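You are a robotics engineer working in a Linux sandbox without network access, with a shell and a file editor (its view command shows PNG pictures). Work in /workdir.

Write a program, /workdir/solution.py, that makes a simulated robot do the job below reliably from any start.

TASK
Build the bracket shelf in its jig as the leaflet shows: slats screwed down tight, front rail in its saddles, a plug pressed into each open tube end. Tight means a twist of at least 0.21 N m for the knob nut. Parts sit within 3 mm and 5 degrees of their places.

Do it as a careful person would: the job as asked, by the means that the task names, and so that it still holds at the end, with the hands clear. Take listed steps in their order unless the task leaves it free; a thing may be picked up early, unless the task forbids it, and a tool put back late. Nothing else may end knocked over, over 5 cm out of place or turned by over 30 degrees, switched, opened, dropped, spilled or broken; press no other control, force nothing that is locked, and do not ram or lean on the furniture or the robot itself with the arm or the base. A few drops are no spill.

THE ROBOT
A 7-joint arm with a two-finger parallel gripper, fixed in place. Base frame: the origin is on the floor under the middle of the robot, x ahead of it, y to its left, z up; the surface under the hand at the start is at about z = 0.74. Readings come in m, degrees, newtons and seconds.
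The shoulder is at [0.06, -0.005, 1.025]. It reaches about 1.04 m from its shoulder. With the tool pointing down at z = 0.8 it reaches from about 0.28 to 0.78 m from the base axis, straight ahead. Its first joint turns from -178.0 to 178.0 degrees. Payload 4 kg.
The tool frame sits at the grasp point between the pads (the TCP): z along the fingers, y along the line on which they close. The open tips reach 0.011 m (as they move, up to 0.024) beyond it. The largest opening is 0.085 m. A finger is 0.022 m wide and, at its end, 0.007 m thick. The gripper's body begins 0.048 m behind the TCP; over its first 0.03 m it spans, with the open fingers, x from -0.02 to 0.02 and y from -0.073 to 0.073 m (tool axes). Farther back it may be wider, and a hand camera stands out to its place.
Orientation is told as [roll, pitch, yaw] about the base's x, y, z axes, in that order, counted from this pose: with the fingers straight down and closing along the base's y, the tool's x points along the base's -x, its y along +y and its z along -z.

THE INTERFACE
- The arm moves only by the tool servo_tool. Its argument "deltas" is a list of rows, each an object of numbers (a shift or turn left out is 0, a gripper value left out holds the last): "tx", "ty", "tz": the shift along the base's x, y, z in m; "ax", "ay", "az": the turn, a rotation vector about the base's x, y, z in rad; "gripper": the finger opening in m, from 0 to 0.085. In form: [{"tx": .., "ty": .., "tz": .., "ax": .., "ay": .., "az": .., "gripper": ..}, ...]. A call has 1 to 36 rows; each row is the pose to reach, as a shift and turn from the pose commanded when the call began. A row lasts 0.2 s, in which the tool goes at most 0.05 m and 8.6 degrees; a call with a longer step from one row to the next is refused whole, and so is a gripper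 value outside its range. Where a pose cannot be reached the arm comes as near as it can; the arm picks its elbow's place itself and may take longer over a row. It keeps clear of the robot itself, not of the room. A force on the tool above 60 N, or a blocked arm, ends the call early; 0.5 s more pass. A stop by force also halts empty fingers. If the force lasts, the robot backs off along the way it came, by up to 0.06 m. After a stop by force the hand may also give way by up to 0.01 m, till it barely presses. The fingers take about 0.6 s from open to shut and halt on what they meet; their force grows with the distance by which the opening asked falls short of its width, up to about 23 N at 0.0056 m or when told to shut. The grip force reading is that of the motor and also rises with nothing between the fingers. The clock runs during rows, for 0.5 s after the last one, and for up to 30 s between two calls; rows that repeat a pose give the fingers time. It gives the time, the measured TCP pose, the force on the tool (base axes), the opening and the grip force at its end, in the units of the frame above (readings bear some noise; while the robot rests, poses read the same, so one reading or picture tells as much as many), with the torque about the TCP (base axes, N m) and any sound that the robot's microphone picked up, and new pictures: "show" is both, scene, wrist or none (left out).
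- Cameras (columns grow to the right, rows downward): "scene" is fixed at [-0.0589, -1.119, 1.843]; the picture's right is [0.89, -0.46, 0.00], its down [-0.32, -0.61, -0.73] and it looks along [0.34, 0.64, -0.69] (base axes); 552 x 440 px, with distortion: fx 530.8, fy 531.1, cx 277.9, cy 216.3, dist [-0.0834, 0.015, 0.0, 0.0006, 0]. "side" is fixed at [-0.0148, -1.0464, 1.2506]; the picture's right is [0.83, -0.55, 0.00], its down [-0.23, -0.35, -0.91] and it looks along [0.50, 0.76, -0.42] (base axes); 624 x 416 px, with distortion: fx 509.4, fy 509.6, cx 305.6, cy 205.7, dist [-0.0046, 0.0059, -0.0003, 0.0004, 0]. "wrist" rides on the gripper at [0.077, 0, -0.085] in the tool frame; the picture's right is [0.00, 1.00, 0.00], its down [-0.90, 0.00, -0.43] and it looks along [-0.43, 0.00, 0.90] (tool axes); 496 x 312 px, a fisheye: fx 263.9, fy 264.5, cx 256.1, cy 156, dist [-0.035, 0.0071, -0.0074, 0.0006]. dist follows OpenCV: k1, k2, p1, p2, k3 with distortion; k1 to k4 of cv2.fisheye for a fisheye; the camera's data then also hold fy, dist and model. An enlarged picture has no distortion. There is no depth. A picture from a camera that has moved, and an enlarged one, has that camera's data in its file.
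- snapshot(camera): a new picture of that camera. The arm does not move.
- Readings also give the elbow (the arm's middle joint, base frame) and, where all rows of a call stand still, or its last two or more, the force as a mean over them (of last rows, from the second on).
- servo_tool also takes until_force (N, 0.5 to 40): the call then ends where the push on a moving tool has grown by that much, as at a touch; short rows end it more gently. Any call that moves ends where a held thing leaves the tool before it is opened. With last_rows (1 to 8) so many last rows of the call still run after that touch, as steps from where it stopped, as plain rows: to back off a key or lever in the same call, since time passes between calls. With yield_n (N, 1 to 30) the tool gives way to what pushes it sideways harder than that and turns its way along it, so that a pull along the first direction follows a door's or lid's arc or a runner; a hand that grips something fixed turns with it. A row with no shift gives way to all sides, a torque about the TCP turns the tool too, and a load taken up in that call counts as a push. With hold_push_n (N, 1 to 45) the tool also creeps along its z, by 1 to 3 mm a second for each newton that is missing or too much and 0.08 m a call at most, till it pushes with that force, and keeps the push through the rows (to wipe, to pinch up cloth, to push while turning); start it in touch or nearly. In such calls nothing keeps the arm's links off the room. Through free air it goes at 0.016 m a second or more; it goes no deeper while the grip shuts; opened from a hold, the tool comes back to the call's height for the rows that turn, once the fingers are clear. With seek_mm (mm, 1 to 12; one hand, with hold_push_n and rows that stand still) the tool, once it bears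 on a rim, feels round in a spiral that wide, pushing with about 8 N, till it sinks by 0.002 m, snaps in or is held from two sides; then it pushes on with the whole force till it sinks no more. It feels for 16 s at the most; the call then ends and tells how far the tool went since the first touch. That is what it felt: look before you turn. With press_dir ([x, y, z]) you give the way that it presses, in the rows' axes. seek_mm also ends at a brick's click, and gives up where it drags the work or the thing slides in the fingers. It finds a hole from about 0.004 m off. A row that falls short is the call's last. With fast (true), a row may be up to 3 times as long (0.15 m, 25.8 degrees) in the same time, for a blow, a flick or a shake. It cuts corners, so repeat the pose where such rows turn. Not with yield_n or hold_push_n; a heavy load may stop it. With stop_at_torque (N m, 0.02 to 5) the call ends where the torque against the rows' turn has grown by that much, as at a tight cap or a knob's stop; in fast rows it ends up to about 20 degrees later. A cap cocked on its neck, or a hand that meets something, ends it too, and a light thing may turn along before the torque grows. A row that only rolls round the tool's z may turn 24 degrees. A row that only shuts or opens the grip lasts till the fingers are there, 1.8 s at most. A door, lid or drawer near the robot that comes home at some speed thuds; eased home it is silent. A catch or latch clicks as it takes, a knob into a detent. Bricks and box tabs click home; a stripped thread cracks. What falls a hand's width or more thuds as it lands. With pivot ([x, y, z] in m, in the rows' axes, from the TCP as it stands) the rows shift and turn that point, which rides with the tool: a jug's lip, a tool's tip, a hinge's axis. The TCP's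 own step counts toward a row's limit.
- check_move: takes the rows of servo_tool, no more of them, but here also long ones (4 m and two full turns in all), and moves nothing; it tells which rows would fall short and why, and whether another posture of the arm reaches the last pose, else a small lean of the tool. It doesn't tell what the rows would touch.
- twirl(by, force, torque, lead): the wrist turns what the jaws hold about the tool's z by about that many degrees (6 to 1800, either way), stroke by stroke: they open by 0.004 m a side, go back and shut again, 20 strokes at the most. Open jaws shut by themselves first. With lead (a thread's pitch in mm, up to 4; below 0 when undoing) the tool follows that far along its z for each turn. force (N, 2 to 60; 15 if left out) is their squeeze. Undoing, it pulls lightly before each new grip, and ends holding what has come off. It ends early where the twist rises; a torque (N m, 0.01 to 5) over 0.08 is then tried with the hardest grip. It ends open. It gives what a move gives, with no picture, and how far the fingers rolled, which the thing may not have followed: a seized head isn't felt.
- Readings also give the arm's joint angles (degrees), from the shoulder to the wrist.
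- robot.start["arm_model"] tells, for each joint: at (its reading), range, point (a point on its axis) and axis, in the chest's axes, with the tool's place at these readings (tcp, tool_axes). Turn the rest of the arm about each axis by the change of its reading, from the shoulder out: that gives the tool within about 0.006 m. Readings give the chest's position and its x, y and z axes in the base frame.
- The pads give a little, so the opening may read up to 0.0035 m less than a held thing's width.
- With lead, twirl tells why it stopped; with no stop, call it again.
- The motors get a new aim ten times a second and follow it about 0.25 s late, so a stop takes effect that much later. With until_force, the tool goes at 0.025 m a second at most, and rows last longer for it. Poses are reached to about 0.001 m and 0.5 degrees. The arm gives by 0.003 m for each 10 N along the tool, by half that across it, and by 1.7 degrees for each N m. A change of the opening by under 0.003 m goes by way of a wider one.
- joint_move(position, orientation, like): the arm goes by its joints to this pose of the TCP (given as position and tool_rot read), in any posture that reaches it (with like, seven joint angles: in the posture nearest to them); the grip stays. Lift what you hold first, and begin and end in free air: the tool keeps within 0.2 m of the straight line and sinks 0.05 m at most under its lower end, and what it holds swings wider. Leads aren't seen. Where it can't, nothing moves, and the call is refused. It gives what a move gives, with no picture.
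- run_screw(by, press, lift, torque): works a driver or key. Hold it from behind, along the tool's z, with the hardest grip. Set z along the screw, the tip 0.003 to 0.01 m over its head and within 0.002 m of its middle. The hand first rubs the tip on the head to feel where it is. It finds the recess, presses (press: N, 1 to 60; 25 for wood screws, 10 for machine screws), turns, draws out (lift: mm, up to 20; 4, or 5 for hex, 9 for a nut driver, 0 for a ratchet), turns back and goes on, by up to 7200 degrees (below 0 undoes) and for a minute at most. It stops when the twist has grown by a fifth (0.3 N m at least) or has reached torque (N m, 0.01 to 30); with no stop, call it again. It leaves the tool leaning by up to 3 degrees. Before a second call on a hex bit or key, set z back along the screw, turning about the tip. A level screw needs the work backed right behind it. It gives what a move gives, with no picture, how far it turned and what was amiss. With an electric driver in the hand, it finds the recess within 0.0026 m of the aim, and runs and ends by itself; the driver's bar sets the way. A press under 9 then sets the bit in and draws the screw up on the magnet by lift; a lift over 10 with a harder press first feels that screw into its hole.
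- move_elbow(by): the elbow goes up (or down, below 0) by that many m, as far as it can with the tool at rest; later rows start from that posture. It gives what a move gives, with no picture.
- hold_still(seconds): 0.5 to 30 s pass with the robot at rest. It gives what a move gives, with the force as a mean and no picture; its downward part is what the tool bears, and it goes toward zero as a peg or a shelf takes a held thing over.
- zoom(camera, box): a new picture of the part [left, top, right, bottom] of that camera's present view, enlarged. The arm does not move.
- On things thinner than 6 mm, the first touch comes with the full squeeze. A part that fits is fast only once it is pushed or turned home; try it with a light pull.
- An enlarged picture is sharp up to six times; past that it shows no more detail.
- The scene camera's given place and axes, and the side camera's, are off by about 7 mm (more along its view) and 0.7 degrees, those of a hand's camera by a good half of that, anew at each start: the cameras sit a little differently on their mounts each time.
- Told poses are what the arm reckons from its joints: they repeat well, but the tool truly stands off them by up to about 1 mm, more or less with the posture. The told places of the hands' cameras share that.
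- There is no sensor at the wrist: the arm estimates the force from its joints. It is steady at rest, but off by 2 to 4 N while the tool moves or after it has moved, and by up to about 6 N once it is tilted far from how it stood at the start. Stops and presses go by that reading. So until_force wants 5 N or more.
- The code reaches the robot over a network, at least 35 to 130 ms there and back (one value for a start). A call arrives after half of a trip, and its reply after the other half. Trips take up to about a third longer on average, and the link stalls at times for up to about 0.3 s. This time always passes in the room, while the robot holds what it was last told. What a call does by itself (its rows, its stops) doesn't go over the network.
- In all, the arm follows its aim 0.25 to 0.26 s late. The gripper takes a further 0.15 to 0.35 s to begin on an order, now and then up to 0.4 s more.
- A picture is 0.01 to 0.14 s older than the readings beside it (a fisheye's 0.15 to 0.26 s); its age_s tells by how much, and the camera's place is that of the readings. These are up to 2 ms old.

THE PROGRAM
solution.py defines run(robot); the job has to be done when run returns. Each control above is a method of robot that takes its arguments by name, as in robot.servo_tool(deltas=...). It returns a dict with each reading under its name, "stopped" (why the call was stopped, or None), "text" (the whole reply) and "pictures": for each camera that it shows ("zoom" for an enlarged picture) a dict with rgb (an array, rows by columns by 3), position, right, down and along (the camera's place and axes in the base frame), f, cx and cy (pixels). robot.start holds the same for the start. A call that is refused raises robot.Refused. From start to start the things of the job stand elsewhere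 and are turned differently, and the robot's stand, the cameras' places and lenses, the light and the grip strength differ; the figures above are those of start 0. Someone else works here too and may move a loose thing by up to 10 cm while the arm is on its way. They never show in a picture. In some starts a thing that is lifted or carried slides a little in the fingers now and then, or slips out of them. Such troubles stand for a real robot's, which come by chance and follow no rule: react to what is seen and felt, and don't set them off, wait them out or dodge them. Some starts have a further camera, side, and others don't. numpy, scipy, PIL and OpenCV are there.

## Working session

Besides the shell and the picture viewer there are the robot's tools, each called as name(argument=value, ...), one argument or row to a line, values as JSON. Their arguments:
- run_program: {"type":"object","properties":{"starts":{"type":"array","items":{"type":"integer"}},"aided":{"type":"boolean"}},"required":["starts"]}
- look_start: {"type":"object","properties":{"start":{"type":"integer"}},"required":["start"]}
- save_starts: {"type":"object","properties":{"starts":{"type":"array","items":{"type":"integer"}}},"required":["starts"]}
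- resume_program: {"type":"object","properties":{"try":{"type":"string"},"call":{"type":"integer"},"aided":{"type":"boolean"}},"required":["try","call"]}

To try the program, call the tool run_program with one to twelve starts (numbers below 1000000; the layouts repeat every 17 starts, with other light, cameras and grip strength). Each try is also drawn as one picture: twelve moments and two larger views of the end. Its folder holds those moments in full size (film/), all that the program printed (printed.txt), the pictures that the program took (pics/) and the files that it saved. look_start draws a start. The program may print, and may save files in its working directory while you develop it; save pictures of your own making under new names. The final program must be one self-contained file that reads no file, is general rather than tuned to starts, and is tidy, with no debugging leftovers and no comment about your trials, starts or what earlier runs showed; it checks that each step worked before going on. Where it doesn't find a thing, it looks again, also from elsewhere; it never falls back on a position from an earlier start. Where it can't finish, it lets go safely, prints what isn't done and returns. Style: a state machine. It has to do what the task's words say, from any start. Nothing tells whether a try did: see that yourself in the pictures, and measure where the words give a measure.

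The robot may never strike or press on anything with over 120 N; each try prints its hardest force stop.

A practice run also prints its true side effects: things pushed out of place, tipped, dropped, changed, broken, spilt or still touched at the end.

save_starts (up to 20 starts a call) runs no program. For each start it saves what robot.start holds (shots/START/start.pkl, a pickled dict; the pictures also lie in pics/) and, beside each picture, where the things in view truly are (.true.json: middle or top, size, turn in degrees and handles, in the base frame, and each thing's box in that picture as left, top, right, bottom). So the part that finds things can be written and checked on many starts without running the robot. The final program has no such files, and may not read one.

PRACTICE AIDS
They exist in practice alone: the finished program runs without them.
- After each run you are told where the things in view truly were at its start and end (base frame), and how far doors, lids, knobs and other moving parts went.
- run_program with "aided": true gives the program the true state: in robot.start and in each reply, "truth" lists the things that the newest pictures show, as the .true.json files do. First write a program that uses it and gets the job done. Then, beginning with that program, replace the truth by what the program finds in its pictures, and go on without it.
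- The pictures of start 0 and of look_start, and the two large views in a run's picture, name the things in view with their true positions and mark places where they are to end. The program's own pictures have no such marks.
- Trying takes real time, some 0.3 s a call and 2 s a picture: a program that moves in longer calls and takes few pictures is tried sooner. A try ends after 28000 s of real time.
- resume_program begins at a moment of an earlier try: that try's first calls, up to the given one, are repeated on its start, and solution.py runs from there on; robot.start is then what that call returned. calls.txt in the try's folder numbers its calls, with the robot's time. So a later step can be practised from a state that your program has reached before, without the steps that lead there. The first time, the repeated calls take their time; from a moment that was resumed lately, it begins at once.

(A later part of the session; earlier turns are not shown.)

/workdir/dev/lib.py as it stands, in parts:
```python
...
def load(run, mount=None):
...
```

```bash
cd /workdir; cat dev/dbg.py dev/full.py dev/fast.py dev/stop.py dev/res.py dev/show.py dev/g.sh; ls runs | tail -8; ls runs/040_start14
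```

```text
import pickle, time
np.set_printoptions(precision=4, suppress=True, linewidth=170)
SHOTS = []
LOG=open('log.txt','a',buffering=1)
def log(*a): print(*a,file=LOG)
def xyh(T): return np.r_[T[:3,3]*1000, heading(T)].round(2)
def six(T): return np.r_[T[:3,3]*1000, np.degrees(Rotation.from_matrix(T[:3,:3]).as_rotvec())].round(2)
def tail(r): return ' | '.join(l[:200] for l in r['text'].split('\n') if l.strip() and (':' not in l[:16] or any(k in l for k in ('stop','press','sound','heard'))) and not l.startswith('joints allow'))
_look = Arm.look
def _rec(self, *a, **k):
    v = _look(self, *a, **k)
    SHOTS.append(dict(name=f"{len(SHOTS)}", rgb=v.picture['rgb'], f=v.picture['f'], picture={k_:x for k_,x in v.picture.items()}, camera=v.camera.copy(), mount=self.mount_error.copy(), tool=self.aim.copy(), opening=self.opening, t=self.reading['t'], call=NCALL[0]))
    return v
Arm.look = _rec
_call = Arm.call
NCALL=[0]
VERBOSE=[True]
def _logged(self, control, **k):
    r = _call(self, control, **k); NCALL[0]+=1
    if VERBOSE[0] and 'position' in r:
        opts={a:b for a,b in k.items() if a not in('deltas','position','orientation','like')}
        log(f"  [{NCALL[0]}] {control[:5]} {len(k.get('deltas',[])) or ''} {opts or ''} t={r['t']} p={np.round(np.array(r['position'])*1000,1).tolist()} F={r['ft_force']} w={r['gripper_width']*1000:.1f}".replace(', ',' '), tail(r))
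    return r
Arm.call = _logged
def save(): pickle.dump(SHOTS, open('shots.pkl','wb'))
SCENE_CAMS={}
def peek(arm, name, pt, half=40, cam='side'):
    if cam not in SCENE_CAMS: SCENE_CAMS[cam]=arm.robot.snapshot(camera=cam)['pictures'][cam]; NCALL[0]+=1
    p=SCENE_CAMS[cam]; u=View(p,camera_place(p)).pixels(np.array([pt]))[0]
    u=np.clip(u,[half,half*0.7],np.array(p['rgb'].shape[1::-1])-[half,half*0.7])
    z=arm.robot.zoom(camera=cam,box=[int(u[0]-half),int(u[1]-half*0.7),int(u[0]+half),int(u[1]+half*0.7)])['pictures']['zoom']; NCALL[0]+=1
    SHOTS.append(dict(name=f"{len(SHOTS)}{name}", rgb=z['rgb'], f=z['f'], picture=z, camera=camera_place(z), call=NCALL[0]))
import io, base64, zlib
def _names():
    return {id(v):k for k,v in globals().items() if isinstance(v,(type,Shape,Kind,Grip)) or callable(v) and getattr(v,'__globals__',None) is globals()}
def snap(job,name):
    names=_names(); robot=job.arm.robot
    class P(pickle.Pickler):
        def persistent_id(s,o):
            return 'ROBOT' if o is robot else names.get(id(o))
    f=io.BytesIO(); job.arm.reading={k:v for k,v in job.arm.reading.items() if k!='pictures'}
    job.arm.lens=dict(job.arm.lens,rgb=job.arm.lens['rgb']*0); P(f).dump((job,NCALL[0]))
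    open(f'state_{name}.pkl','wb').write(f.getvalue()); log('STATE',name,'call',NCALL[0],'t',job.arm.reading['t'])
def restore(robot):
    class U(pickle.Unpickler):
        def persistent_load(s,k): return robot if k=='ROBOT' else globals()[k]
    jobs=[U(io.BytesIO(zlib.decompress(base64.b64decode(s)))).load() for s in STATE]
    job,NCALL[0]=min(jobs,key=lambda j:abs(j[0].arm.reading['t']-robot.start.get('t',0))+100*norm(np.array(j[0].arm.reading['position'])-robot.start.get('position',0)))
    return job
_fit=fit_edges
def fit_edges(views,shape,place,doubt,*a,**k):
    r=_fit(views,shape,place,doubt,*a,**k)
    if VERBOSE[0] and len(views)==1:
        ax=k.get('axes'); ax=place if ax is None else ax
        log('  fit',_names().get(id(shape)),six(inv(ax)@r[0]@inv(place)@ax),round(r[1],2))
        if SHOTS: SHOTS[-1].setdefault('fits',[]).append((_names().get(id(shape)),r[0],place))
    return r
_offset=Step.offset
def _j(self,views,*a):
    r=_offset(self,views,*a); log('  offset',self.name,(r*1000).round(1)); return r
Step.offset=_j
_share=Finder.colour_share
def _s(self,part,views):
    r=_share(self,part,views); log('  share',part.kind.name,len(views),round(r,2)); return r
Finder.colour_share=_s
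_ident=Finder.identify
def _i(self,part):
    a=part.middle; n=len(SHOTS); r=_ident(self,part); log('  IDENTIFY',part.kind.name,r,'from',(a*1000).round(),'to',(part.middle*1000).round(),'up',part.place[2,:3].round(2),'shots',n,len(SHOTS))
    for s in SHOTS[n:]: s.setdefault('fits',[]).append((_names().get(id(part.shape)),part.place,None))
    return r
Finder.identify=_i

_choose=Job.choose; _recover=Job.recover
NS=[0]
def _c(self):
    k=sum(s.done for s in self.steps); NS[0]+=1; snap(self,f'{k}c{NCALL[0]}'); save(); log('== next',k,'cpu',round(time.process_time()),'wall',round(time.time()-T0)); return _choose(self)
def _r(self):
    print('  (call',NCALL[0],'t',self.arm.reading['t'],')'); log('== RECOVER')
    snap(self,f'r{NCALL[0]}'); save()
    peek(self.arm,'s',self.bench.jig.middle,150,'scene')
    if STOP[0] or self.step.tries>3: return State.FINISH
    return _recover(self)
Job.choose=_c; Job.recover=_r
_pd=Hand.put_down
def _p(s,*a):
    p=s.arm.held; o=s.origin; J=inv(s.bench.jig.place); sl=slant(o@s.arm.grasp); _pd(s,*a)
    (log if p.kind is PLUGS and sl>45 else print)('  put',p.kind.name,xyh(J@o)[:3].round(),'->',xyh(J@p.place)[:3].round(),'slant',round(sl),'call',NCALL[0])
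Hand.put_down=_p
T0=time.time(); STOP=[False]
def run(robot):
    try:
        if 'STATE' in globals(): restore(robot).run(State[BEGIN])
        else: Job(robot).run()
    finally:
        save(); print('end: calls',NCALL[0],'cpu',round(time.process_time()),'wall',round(time.time()-T0))

def _sec(self): self.hand.release(back=0.04)
ScrewKnob.secure=_sec
ScrewKnob.check=lambda self: True
STOP[0]=True
import sys,base64,zlib,re
out=[]
begin='CHOOSE'
for a in sys.argv[1:]:
    if ':' not in a: begin=a; continue
    run,name=a.split(':')
    out.append(base64.b64encode(zlib.compress(open(f'/workdir/runs/{run}/state_{name}.pkl','rb').read())).decode())
    print(run,name)
open('/workdir/dev/state.py','w').write(f"\nSTATE={out!r}\nBEGIN={begin!r}\n")
exec(open('/workdir/dev/lib.py').read())
# usage: show.py cols scale run:idx,idx ... (idx may be negative or a:b); suffix n for no overlay
cols=int(sys.argv[1]); scale=float(sys.argv[2]); ims=[]; names=[]
for a in sys.argv[3:]:
    run,sel=a.split(':',1); S=pickle.load(open(f'/workdir/runs/{run}/shots.pkl','rb')); V=load(run)
    for t in sel.split(','):
        plain=t.endswith('n'); t=t.rstrip('n')
        idx=range(len(S))[slice(*[int(x) if x else None for x in t.split(':')])] if ':' in t else [int(t)%len(S)]
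        for i in idx:
            items=[] if plain else [(globals()[n],p) for n,p,_ in S[i].get('fits',[]) if n in globals()]
            ims.append(draw(V[i],items,scale)); names.append(f"{run[:3]}/{run.split('start')[1]} #{S[i]['name']} c{S[i]['call']}")
mont(ims,cols,names)
g () 
{ 
    awk -v a="\\\\[$2\\\\]" -v b="\\\\[$3\\\\]" '$0~a{f=1} f{print} $0~b{exit}' runs/$1/log.txt | cut -c1-150;
    echo
}
039_start14
039_start15
039_start16
039_start9
040_start1
040_start13
040_start14
040_start8
calls.txt
film
film.png
log.txt
pics
printed.txt
shots.pkl
solution.py
state_0c63.pkl
state_10c379.pkl
state_11c397.pkl
state_12c415.pkl
state_13c435.pkl
state_13c541.pkl
state_13c624.pkl
state_13c704.pkl
state_1c106.pkl
state_2c147.pkl
state_3c168.pkl
state_4c188.pkl
state_5c229.pkl
state_6c269.pkl
state_7c292.pkl
state_8c314.pkl
state_9c333.pkl
state_9c359.pkl
state_r473.pkl
state_r555.pkl
state_r637.pkl
state_r718.pkl
```

```bash
cd /workdir; for r in 14 13 8; do echo "== $r"; cat runs/040_start$r/printed.txt | head -40; done; grep -n "STATE 13c435" -A60 runs/040_start14/log.txt | cut -c1-190 | head -80
```

```text
== 14
  put knob [ -24. -185.    0.] -> [-155. -355.    0.] slant 0 call 46
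  put knob [-244. -148.   -0.] -> [125.   5.   0.] slant 0 call 63
  put knob [  89. -124.    0.] -> [125.   5.   0.] slant 15 call 347
plug in the rail's left end: the plug did not snap in
  (call 473 t 767.6 )
  put plug [-76. 364.  12.] -> [-195.  245.   12.] slant 8 call 481
plug in the rail's left end: the place for the plug is not where it should be
  (call 555 t 899.7 )
  put plug [-195.  247.   12.] -> [-195.  245.   12.] slant 13 call 563
plug in the rail's left end: the place for the plug is not where it should be
  (call 637 t 1034.5 )
  put plug [-195.  245.   12.] -> [-195.  245.   12.] slant 13 call 644
plug in the rail's left end: the place for the plug is not where it should be
  (call 718 t 1167.8 )
  put plug [-195.  245.   12.] -> [-195.  245.   12.] slant 14 call 725
not done: plug in the rail's left end
not done: plug in the rail's right end
end: calls 726 cpu 56 wall 1742
== 13
  put knob [-274. -158.    0.] -> [125. -75.   0.] slant 0 call 48
back left knob nut: the knob is no longer where it was seen
  (call 312 t 488.6 )
plug in the rail's left end: the plug is no longer where it was seen
  (call 509 t 790.9 )
plug in the rail's left end: the plug is no longer where it was seen
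  (call 577 t 901.4 )
plug in the rail's left end: the plug did not snap in
  (call 723 t 1162.7 )
  put plug [-75. 366.  12.] -> [-195.  245.   12.] slant 13 call 730
plug in the rail's left end: the plug did not snap in
  (call 854 t 1388.0 )
  put plug [-195.  245.   12.] -> [-195.  245.   12.] slant 13 call 861
not done: plug in the rail's left end
not done: plug in the rail's right end
end: calls 862 cpu 139 wall 2097
== 8
  put knob [-215. -184.    0.] -> [-115. -355.    0.] slant 0 call 47
  put knob [-245.  -26.   -0.] -> [125. -35.   0.] slant 0 call 64
  put bracket [-241. -338.   11.] -> [-265. -325.   12.] slant 15 call 121
  put knob [  56. -168.    0.] -> [  45. -235.    0.] slant 15 call 378
plug in the rail's left end: the plug did not snap in
  (call 513 t 804.0 )
  put plug [-75. 364.  12.] -> [-195.  245.   12.] slant 13 call 521
plug in the rail's left end: the place for the plug is not where it should be
  (call 595 t 933.1 )
  put plug [-195.  245.   12.] -> [-195.  245.   12.] slant 12 call 603
plug in the rail's left end: the place for the plug is not where it should be
  (call 677 t 1063.6 )
  put plug [-194.  244.   12.] -> [-195.  245.   12.] slant 11 call 684
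plug in the rail's left end: the place for the plug is not where it should be
  (call 757 t 1189.5 )
  put plug [-195.  245.   12.] -> [-195.  245.   12.] slant 11 call 764
not done: plug in the rail's left end
not done: plug in the rail's right end
end: calls 765 cpu 63 wall 1839
533:STATE 13c435 call 435 t 695.7
534-== next 13 cpu 42 wall 1034
535-  [436] servo 1  t=697.4 p=[214.7 -288.7 1095.7] F=[0.5 0.5 0.0] w=42.4 
536-  [437] joint   t=700.6 p=[243.8 -317.3 1071.5] F=[0.0 0.4 1.2] w=42.4 
537-  [438] joint   t=703.7 p=[354.9 -328.9 1088.2] F=[0.3 0.0 1.7] w=42.4 
538-  [439] joint   t=706.7 p=[528.6 -239.6 982.4] F=[0.4 0.9 1.4] w=42.4 
539-  [440] joint   t=709.8 p=[617.6 -23.8 818.8] F=[-0.4 0.4 2.1] w=42.4 
540-  [441] servo 1  t=710.6 p=[617.6 -23.9 819.2] F=[-0.3 0.6 2.3] w=42.4 
541-  fit PLUG [ 2.28 -2.88 -0.19 -0.    0.   -0.42] 0.61
542-  share plug 1 1.0
543-  [443] servo 1  t=711.7 p=[625.8 -35.4 809.0] F=[0.2 0.0 1.3] w=42.4 
544-  [444] servo 7 {'until_force': 10} t=713.7 p=[644.6 -54.6 786.4] F=[-0.1 1.9 1.4] w=42.4 
545-  [445] servo 1  t=715.1 p=[644.4 -55.0 786.4] F=[0.1 0.8 0.7] w=25.1 
546-  [446] servo 5  t=716.8 p=[644.4 -54.6 836.3] F=[0.3 0.5 0.3] w=25.1 
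547-  [447] joint   t=721.6 p=[603.8 -155.8 810.3] F=[1.2 1.6 1.1] w=25.1 
548-  [448] joint   t=724.6 p=[643.6 -188.9 830.7] F=[1.4 2.1 -0.1] w=25.1 
549-  [449] joint   t=727.5 p=[569.5 -147.4 822.4] F=[0.6 1.2 -0.8] w=25.1 
550-  [450] servo 4  t=728.9 p=[569.7 -147.3 798.0] F=[0.4 1.5 -0.1] w=25.1 
551-  [451] servo 8 {'until_force': 6} t=731.5 p=[569.6 -147.6 773.5] F=[0.5 0.6 1.5] w=25.1 stopped in row 8: the force on the tool changed by as much as was asked; the commanded pose now l
552-  [452] servo 1  t=732.7 p=[569.5 -147.6 773.5] F=[0.4 0.8 0.8] w=40.8 
553-  [453] servo 4  t=734.2 p=[569.3 -170.8 817.2] F=[-0.2 0.9 -1.2] w=40.8 
554-  put plug [-57. 469.  20.] -> [-75. 365.  12.] slant 50 call 453
555-  [454] servo 1  t=735.7 p=[569.4 -170.7 816.9] F=[-0.1 1.3 -0.6] w=42.1 
556-  [455] joint   t=737.8 p=[574.6 -160.7 875.1] F=[1.0 1.3 0.2] w=42.1 
557-  [456] joint   t=739.8 p=[569.4 -125.0 818.3] F=[-0.5 0.8 0.8] w=42.1 
558-  [457] servo 1  t=740.6 p=[569.6 -125.3 818.6] F=[-0.2 0.9 0.7] w=42.1 
559-  fit PLUG [-1.47 -1.02 -0.13 -0.   -0.   -0.77] 0.55
560-  share plug 1 0.89
561-  [459] servo 1  t=741.6 p=[568.5 -128.1 803.2] F=[0.6 0.6 0.5] w=42.1 
562-  [460] servo 7 {'until_force': 10} t=743.6 p=[567.7 -135.7 768.8] F=[1.1 1.0 0.8] w=42.1 
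563-  [461] servo 1  t=745.4 p=[567.7 -135.6 769.1] F=[0.7 1.4 0.7] w=24.8 
564-  [462] servo 5  t=747.0 p=[568.5 -135.2 819.8] F=[0.8 1.0 0.2] w=24.8 
565-  [463] joint   t=751.5 p=[491.6 -96.8 798.7] F=[0.7 0.9 -0.2] w=24.8 
566-  [464] joint   t=754.8 p=[410.9 -64.7 787.2] F=[2.1 0.1 0.3] w=24.8 
567-  [465] joint   t=758.8 p=[359.9 -154.4 990.8] F=[0.6 0.7 -0.5] w=24.8 
568-  [466] servo 1  t=759.7 p=[360.0 -154.3 990.4] F=[0.7 0.6 -0.3] w=24.8 
569-  fit PLUG [-0.02 -0.08  0.05 -0.01 -0.59 -0.41] 0.75
570-  fit PLUG [-2.4   0.23  2.43 -0.01 -2.11  0.05] 0.79
571-  fit PLUG [-2.7   0.25  2.76 -0.01  5.34  0.02] 0.78
572-  fit PLUG [-2.76  0.25  0.74  0.02 -4.35  0.12] 0.8
573-  fit PLUG [-2.61  0.25 -2.14 -0.02 -2.42 -0.02] 0.79
574-  fit PLUG [-3.31  0.25 -2.05 -0.01  5.22  0.01] 0.78
575-  fit PLUG [-2.42  0.25 -2.32  0.01 -3.83 -0.09] 0.92
576-  fit RAIL [-0.96 -3.36 -0.23 -0.    0.    0.  ] 0.8
577-  [468] servo 1  t=760.9 p=[348.0 -164.9 980.4] F=[0.8 0.7 1.1] w=24.8 
578-  [469] servo 2  t=761.9 p=[340.8 -171.3 980.9] F=[0.9 1.1 0.6] w=24.8 
579-  [470] servo 2  t=762.9 p=[340.9 -173.0 980.7] F=[0.3 1.1 0.1] w=24.8 
580-  [471] servo 9  t=765.4 p=[327.6 -185.1 981.5] F=[1.2 1.7 0.1] w=24.8 
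581-  [472] servo 4  t=766.8 p=[328.0 -185.3 974.7] F=[1.0 0.9 0.8] w=24.8 
582-  [473] servo 1  t=767.6 p=[327.9 -185.3 974.7] F=[0.9 0.9 0.8] w=24.8 
583-== RECOVER
584-STATE r473 call 473 t 767.6
585-  [476] servo 9 {'until_force': 15} t=770.4 p=[356.7 -157.3 974.8] F=[0.2 0.1 0.4] w=24.8 
586-  [477] joint   t=773.1 p=[409.3 -116.3 822.2] F=[1.0 0.5 0.9] w=24.8 
587-  [478] servo 4  t=774.5 p=[409.0 -116.0 797.4] F=[0.7 0.4 0.9] w=24.8 
588-  [479] servo 8 {'until_force': 6} t=776.8 p=[409.2 -116.6 769.0] F=[0.9 1.5 1.4] w=24.8 
589-  [480] servo 1  t=778.0 p=[409.2 -116.6 769.1] F=[1.1 1.5 1.5] w=40.8 
590-  [481] servo 4  t=779.4 p=[403.5 -121.2 818.9] F=[0.3 0.6 0.5] w=40.8 
591-  [482] servo 6  t=781.4 p=[483.8 -121.0 826.5] F=[0.0 1.1 1.2] w=40.8 
592-  [483] joint   t=784.1 p=[379.6 -252.5 1089.5] F=[0.8 0.8 0.1] w=40.8 
593-  [484] joint   t=786.3 p=[214.1 -287.9 1095.9] F=[1.2 0.6 2.1] w=40.8 
```

```bash
cd /workdir; python3 - <<'E'
import pickle
for r,cs in (('14',(435,467)),('8',None),('13',None)):
    S=pickle.load(open(f'runs/040_start{r}/shots.pkl','rb'))
    print(r,[(i,s['call']) for i,s in enumerate(S) if any(f[0]=='RAIL' for f in s.get('fits',[]))])
E
for r in 8 13; do grep -n "fit RAIL" -B9 -A8 runs/040_start$r/log.txt | cut -c1-130 | sed -n 20,62p; done
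```

```text
14 [(55, 420), (56, 435), (59, 467), (61, 486), (78, 555), (80, 568), (97, 637), (99, 649), (116, 718)]
8 [(59, 458), (60, 473), (63, 505), (65, 526), (82, 595), (84, 608), (101, 677), (103, 689), (120, 757)]
13 [(73, 474), (74, 489), (78, 515), (96, 583), (128, 714), (130, 735), (159, 845)]
541-  [467] servo 6 {'until_force': 8} t=720.8 p=[219.7 -294.0 981.4] F=[-7.1 2.9 0.2] w=24.9 
542-  [468] servo 1  t=722.4 p=[219.7 -294.1 981.5] F=[-3.2 0.0 -0.3] w=41.6 
543-  [469] servo 6  t=724.1 p=[220.3 -294.9 1061.4] F=[-2.6 0.7 -1.3] w=41.6 
544-  [470] joint   t=727.3 p=[216.1 -294.4 1075.3] F=[-1.5 1.8 -2.5] w=41.6 
545-  [471] joint   t=730.5 p=[214.9 -289.9 1095.7] F=[-2.7 -0.3 -1.1] w=41.6 
546-  [472] servo 1  t=731.2 p=[214.9 -290.0 1095.6] F=[-3.0 0.5 -1.3] w=41.6 
547:  fit RAIL [-1.29 -2.49 -0.67 -0.78  1.44  0.3 ] 0.92
548-  offset front rail [-1.3 -2.5 -0.7]
549-STATE 13c473 call 473 t 731.2
550-== next 13 cpu 49 wall 1139
551-  [474] servo 1  t=732.2 p=[214.9 -290.0 1095.6] F=[-2.8 0.5 -1.4] w=41.6 
552-  [475] joint   t=735.3 p=[243.5 -318.7 1071.1] F=[-2.7 1.0 -0.5] w=41.6 
553-  [476] joint   t=738.3 p=[354.5 -329.2 1087.5] F=[-5.0 0.5 -2.5] w=41.6 
554-  [477] joint   t=741.3 p=[528.4 -240.6 981.0] F=[-5.0 0.0 -3.1] w=41.6 
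555-  [478] joint   t=744.3 p=[618.1 -25.3 816.9] F=[-4.8 1.7 -1.3] w=41.6 
--
577-  [497] servo 1  t=775.8 p=[568.7 -130.6 802.3] F=[-2.2 0.3 -1.4] w=41.6 
578-  [498] servo 8 {'until_force': 10} t=778.0 p=[568.9 -138.5 767.9] F=[-1.9 0.4 -1.5] w=41.6 
579-  [499] servo 1  t=779.6 p=[568.9 -138.5 768.0] F=[-2.0 1.1 -2.1] w=24.9 
580-  [500] servo 5  t=781.2 p=[568.8 -138.1 818.8] F=[-2.3 0.1 -2.0] w=24.9 
581-  [501] joint   t=785.2 p=[478.8 -122.7 793.6] F=[0.1 0.5 -0.3] w=24.9 
582-  [502] joint   t=788.3 p=[392.1 -95.0 786.5] F=[-1.9 1.1 -0.2] w=24.9 
583-  [503] joint   t=792.7 p=[360.5 -155.3 990.1] F=[-1.2 1.8 -1.1] w=24.9 
584-  [504] servo 1  t=793.4 p=[360.5 -155.1 989.9] F=[-1.3 1.8 -1.3] w=24.9 
585-  fit PLUG [-0.41  0.01  0.   -0.03 -0.47 -0.21] 0.88
586:  fit RAIL [-1.04 -4.28 -0.    0.   -0.   -0.  ] 0.98
587-  [506] servo 1  t=794.3 p=[344.4 -169.5 978.2] F=[-1.5 1.3 -0.1] w=24.9 
588-  [507] servo 3  t=795.5 p=[337.8 -176.7 978.1] F=[-2.9 2.0 -0.9] w=24.9 
589-  [508] servo 9  t=797.8 p=[324.5 -189.3 978.5] F=[-2.3 0.5 -0.4] w=24.9 
590-  [509] servo 4  t=799.2 p=[324.8 -189.3 977.0] F=[-2.7 2.3 10.5] w=24.9 
591-  [510] servo 4  t=800.6 p=[321.9 -192.3 977.3] F=[-1.0 5.9 10.1] w=24.9 
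592-  [511] servo 4  t=801.9 p=[322.1 -192.2 977.1] F=[-4.5 3.8 14.6] w=24.9 
593-  [512] servo 4  t=803.3 p=[319.9 -194.1 977.1] F=[-0.9 7.9 13.3] w=24.9 
594-  [513] servo 1  t=804.0 p=[320.1 -193.9 977.3] F=[-2.0 1.8 0.2] w=24.9 
--
598-  [517] joint   t=809.3 p=[406.3 -120.4 818.3] F=[-1.7 1.4 -0.7] w=24.9 
599-  [518] servo 4  t=810.7 p=[406.9 -120.2 792.8] F=[-3.3 3.6 0.7] w=24.9 
600-  [519] servo 8 {'until_force': 6} t=812.9 p=[407.4 -120.3 767.5] F=[-2.7 2.5 4.6] w=24.9 
601-  [520] servo 1  t=814.5 p=[407.2 -120.2 767.5] F=[-2.9 2.3 -1.0] w=40.9 
602-  [521] servo 4  t=815.8 p=[398.6 -128.1 814.4] F=[-0.7 0.8 -0.3] w=40.9 
603-  [522] servo 6  t=817.9 p=[455.2 -71.5 821.1] F=[-2.3 0.6 0.1] w=40.9 
604-  [523] joint   t=820.3 p=[386.4 -223.1 1074.4] F=[-2.6 0.1 -1.8] w=40.9 
605-  [524] joint   t=822.6 p=[215.1 -288.7 1095.2] F=[-4.0 1.0 -0.8] w=40.9 
554-  [483] servo 6 {'until_force': 8} t=746.1 p=[326.8 -188.0 981.7] F=[-1.6 0.6 -3.0] w=24.8 stopped in row 6: the force on the 
555-  [484] servo 1  t=747.1 p=[327.9 -189.0 982.0] F=[-1.3 -0.4 -1.1] w=40.7 
556-  [485] servo 6  t=748.9 p=[327.1 -188.5 1061.8] F=[0.3 -0.1 -2.2] w=40.7 
557-  [486] joint   t=751.9 p=[325.1 -186.1 1078.6] F=[0.0 -0.3 -2.3] w=40.7 
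558-  [487] joint   t=754.8 p=[322.0 -182.4 1095.1] F=[0.1 -0.9 -0.8] w=40.7 
559-  [488] servo 1  t=755.6 p=[321.9 -182.5 1095.2] F=[-0.1 -1.0 -0.8] w=40.7 
560:  fit RAIL [-0.89 -1.41 -0.38 -0.38  1.28 -0.14] 0.92
561-  offset front rail [-0.9 -1.4 -0.4]
562-STATE 13c489 call 489 t 755.6
563-== next 13 cpu 49 wall 1130
564-  [490] servo 1  t=757.1 p=[321.9 -182.5 1095.2] F=[0.4 -0.9 -0.9] w=46.2 
565-  [491] joint   t=760.6 p=[560.7 -140.7 1002.9] F=[-0.9 -0.2 -1.0] w=41.4 
566-  [492] joint   t=764.0 p=[722.6 164.0 817.3] F=[0.2 0.3 -1.9] w=41.4 
567-  [493] servo 1  t=764.8 p=[722.6 163.6 817.6] F=[0.0 0.7 -2.0] w=41.4 
568-  fit PLUG [-0.69 -1.53 -0.43  0.    0.   -0.52] 0.69
--
584-  [508] servo 1  t=790.9 p=[619.8 35.6 817.6] F=[-0.5 -0.7 -1.2] w=42.2 
585-  fit PLUG [-0.28  0.21 -0.12 -0.   -0.   -0.24] 0.66
586-  share plug 1 0.3
587-== RECOVER
588-STATE r509 call 509 t 790.9
589-  [511] servo 3  t=792.5 p=[619.2 35.7 857.4] F=[0.1 0.5 -2.8] w=42.2 
590-  [512] joint   t=794.9 p=[497.0 -128.8 1072.6] F=[0.3 -0.7 -1.3] w=42.2 
591-  [513] joint   t=797.0 p=[321.3 -182.9 1095.5] F=[0.6 1.1 -1.8] w=42.2 
592-  [514] servo 1  t=797.7 p=[321.8 -182.8 1095.3] F=[0.0 0.9 -1.7] w=42.2 
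593:  fit RAIL [-0.97 -1.63 -0.61 -0.27  1.1  -0.05] 0.93
594-  offset front rail [-1.  -1.6 -0.6]
595-  [516] servo 1  t=799.7 p=[321.8 -182.8 1095.3] F=[-0.1 1.0 -1.6] w=84.7 
596-  [517] joint   t=803.4 p=[332.9 -190.9 1065.0] F=[-1.5 -0.1 -0.7] w=84.7 
597-  [518] joint   t=807.0 p=[342.5 -199.1 1044.6] F=[-1.3 -0.4 -0.8] w=85.1 
598-  [519] joint   t=810.6 p=[350.2 -210.8 1052.8] F=[-0.5 0.8 -1.8] w=85.1 
599-  [520] servo 1  t=811.4 p=[350.2 -210.8 1052.7] F=[-0.4 0.7 -1.9] w=85.1 
600-  [522] joint   t=815.1 p=[323.1 -344.6 1046.2] F=[0.2 1.5 -1.7] w=85.1 
601-  [523] joint   t=818.5 p=[238.9 -479.5 1031.9] F=[-0.2 -0.4 -1.6] w=85.1 
--
644-  [576] servo 1  t=901.4 p=[621.0 36.5 816.7] F=[0.8 -0.8 0.3] w=42.5 
645-  fit PLUG [-0.84 -0.67  0.06 -0.   -0.   -0.36] 0.65
646-  share plug 1 0.3
647-== RECOVER
648-STATE r577 call 577 t 901.4
649-  [579] servo 3  t=903.1 p=[620.8 36.3 857.4] F=[-0.7 -0.6 -2.8] w=42.5 
650-  [580] joint   t=905.6 p=[498.0 -127.8 1073.4] F=[0.8 0.3 -2.6] w=42.5 
651-  [581] joint   t=907.6 p=[321.6 -182.6 1095.7] F=[1.2 -0.2 -1.0] w=42.5 
```

```bash
cd /workdir; python3 dev/show.py 3 1 040_start14:59,59n 040_start8:63 040_start13:128,159,159n; for r in 13; do grep -n "\[713\]" -A22 runs/040_start$r/log.txt | cut -c1-130;  grep -n "\[844\]" -A22 runs/040_start$r/log.txt | cut -c1-130; done
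```

```text
770:  [713] servo 1  t=1151.2 p=[467.8 -48.9 989.7] F=[-0.1 -0.5 -0.3] w=24.8 
771-  fit PLUG [-0.36  0.18  0.04  0.04 -0.54 -0.26] 0.88
772-  fit RAIL [-0.14 -3.13  0.02  0.    0.    0.  ] 0.94
773-  [715] servo 1  t=1152.1 p=[452.6 -62.2 979.4] F=[0.2 0.5 -0.4] w=24.8 
774-  [716] servo 2  t=1153.0 p=[445.1 -68.9 979.0] F=[0.2 0.0 -1.3] w=24.8 
775-  [717] servo 2  t=1154.0 p=[446.3 -69.6 977.7] F=[-0.5 -0.1 -1.1] w=24.8 
776-  [718] servo 9  t=1156.4 p=[433.6 -82.0 978.0] F=[0.6 3.3 0.2] w=24.8 
777-  [719] servo 4  t=1157.8 p=[433.7 -82.0 977.6] F=[-1.1 4.0 11.6] w=24.8 
778-  [720] servo 4  t=1159.2 p=[431.6 -83.9 977.5] F=[2.3 6.1 10.4] w=24.8 
779-  [721] servo 4  t=1160.5 p=[431.7 -83.8 977.3] F=[-1.7 2.1 13.4] w=24.8 
780-  [722] servo 4  t=1161.9 p=[430.9 -84.9 977.1] F=[2.9 8.6 14.1] w=24.8 
781-  [723] servo 1  t=1162.7 p=[430.0 -85.6 977.3] F=[-1.0 2.8 0.5] w=24.8 
782-== RECOVER
783-STATE r723 call 723 t 1162.7
784-  [725] servo 8 {'until_force': 15} t=1165.0 p=[459.5 -57.0 977.3] F=[-1.1 -0.8 -2.1] w=24.8 
785-  [726] joint   t=1167.8 p=[514.5 -14.1 819.0] F=[-0.1 0.4 1.5] w=24.8 
786-  [727] servo 4  t=1169.2 p=[514.3 -13.8 793.7] F=[-0.5 -0.8 -0.7] w=24.8 
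787-  [728] servo 8 {'until_force': 6} t=1171.6 p=[514.5 -13.6 767.9] F=[-0.5 -0.7 1.3] w=24.8 stopped in row 8: the force on the 
788-  [729] servo 1  t=1172.7 p=[514.5 -13.6 767.9] F=[-0.3 -0.9 0.8] w=41.1 
789-  [730] servo 4  t=1174.1 p=[506.2 -21.7 816.4] F=[-0.1 -0.7 -1.4] w=41.1 
790-  [731] servo 6  t=1176.0 p=[562.7 34.9 824.0] F=[-1.5 -0.5 -0.4] w=41.1 
791-  [732] joint   t=1178.8 p=[484.6 -97.2 1041.5] F=[0.2 -0.5 -1.6] w=41.1 
792-  [733] joint   t=1181.5 p=[321.3 -182.8 1095.3] F=[0.8 0.4 -0.1] w=41.1 
887:  [844] servo 1  t=1376.3 p=[466.5 -49.1 991.8] F=[0.1 -0.8 0.4] w=24.8 
888-  fit PLUG [-0.39  0.13  0.07 -0.02 -0.36 -0.19] 0.87
889-  fit RAIL [-0.33 -4.6  -0.2   0.    0.    0.  ] 0.68
890-  [846] servo 1  t=1377.2 p=[452.1 -63.6 979.0] F=[0.3 0.5 -0.1] w=24.8 
891-  [847] servo 3  t=1378.4 p=[444.9 -70.9 978.7] F=[0.8 0.5 0.1] w=24.8 
892-  [848] servo 2  t=1379.4 p=[444.9 -70.6 979.1] F=[-0.1 0.0 0.5] w=24.8 
893-  [849] servo 9  t=1381.8 p=[431.5 -83.8 979.5] F=[0.8 1.0 0.5] w=24.8 
894-  [850] servo 4  t=1383.1 p=[431.9 -83.6 978.6] F=[-1.7 1.9 12.1] w=24.8 
895-  [851] servo 4  t=1384.5 p=[430.6 -84.7 978.7] F=[3.2 6.6 11.6] w=24.8 
896-  [852] servo 4  t=1385.9 p=[430.7 -84.7 978.2] F=[-1.8 1.4 14.4] w=24.8 
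897-  [853] servo 4  t=1387.3 p=[430.0 -85.6 978.5] F=[3.4 6.9 12.6] w=24.8 
898-  [854] servo 1  t=1388.0 p=[429.7 -85.8 978.7] F=[0.4 0.4 -0.1] w=24.8 
899-== RECOVER
900-STATE r854 call 854 t 1388.0
901-  [856] servo 8 {'until_force': 15} t=1390.4 p=[458.5 -56.8 978.9] F=[-1.0 -2.2 -0.1] w=24.8 
902-  [857] joint   t=1393.1 p=[513.9 -14.3 819.3] F=[0.4 -0.5 -0.2] w=24.8 
903-  [858] servo 4  t=1394.5 p=[513.5 -15.0 794.4] F=[-0.7 1.1 0.2] w=24.8 
904-  [859] servo 8 {'until_force': 6} t=1396.9 p=[514.1 -14.3 768.6] F=[-1.1 -0.4 1.4] w=24.8 stopped in row 8: the force on the 
905-  [860] servo 1  t=1398.1 p=[514.1 -14.3 768.6] F=[-0.8 -0.5 0.5] w=41.1 
906-  [861] servo 4  t=1399.5 p=[506.0 -22.3 818.1] F=[-0.4 -0.1 -0.9] w=41.1 
907-  [862] servo 6  t=1401.4 p=[562.2 34.8 825.6] F=[-1.3 -1.1 -0.5] w=41.1 
```

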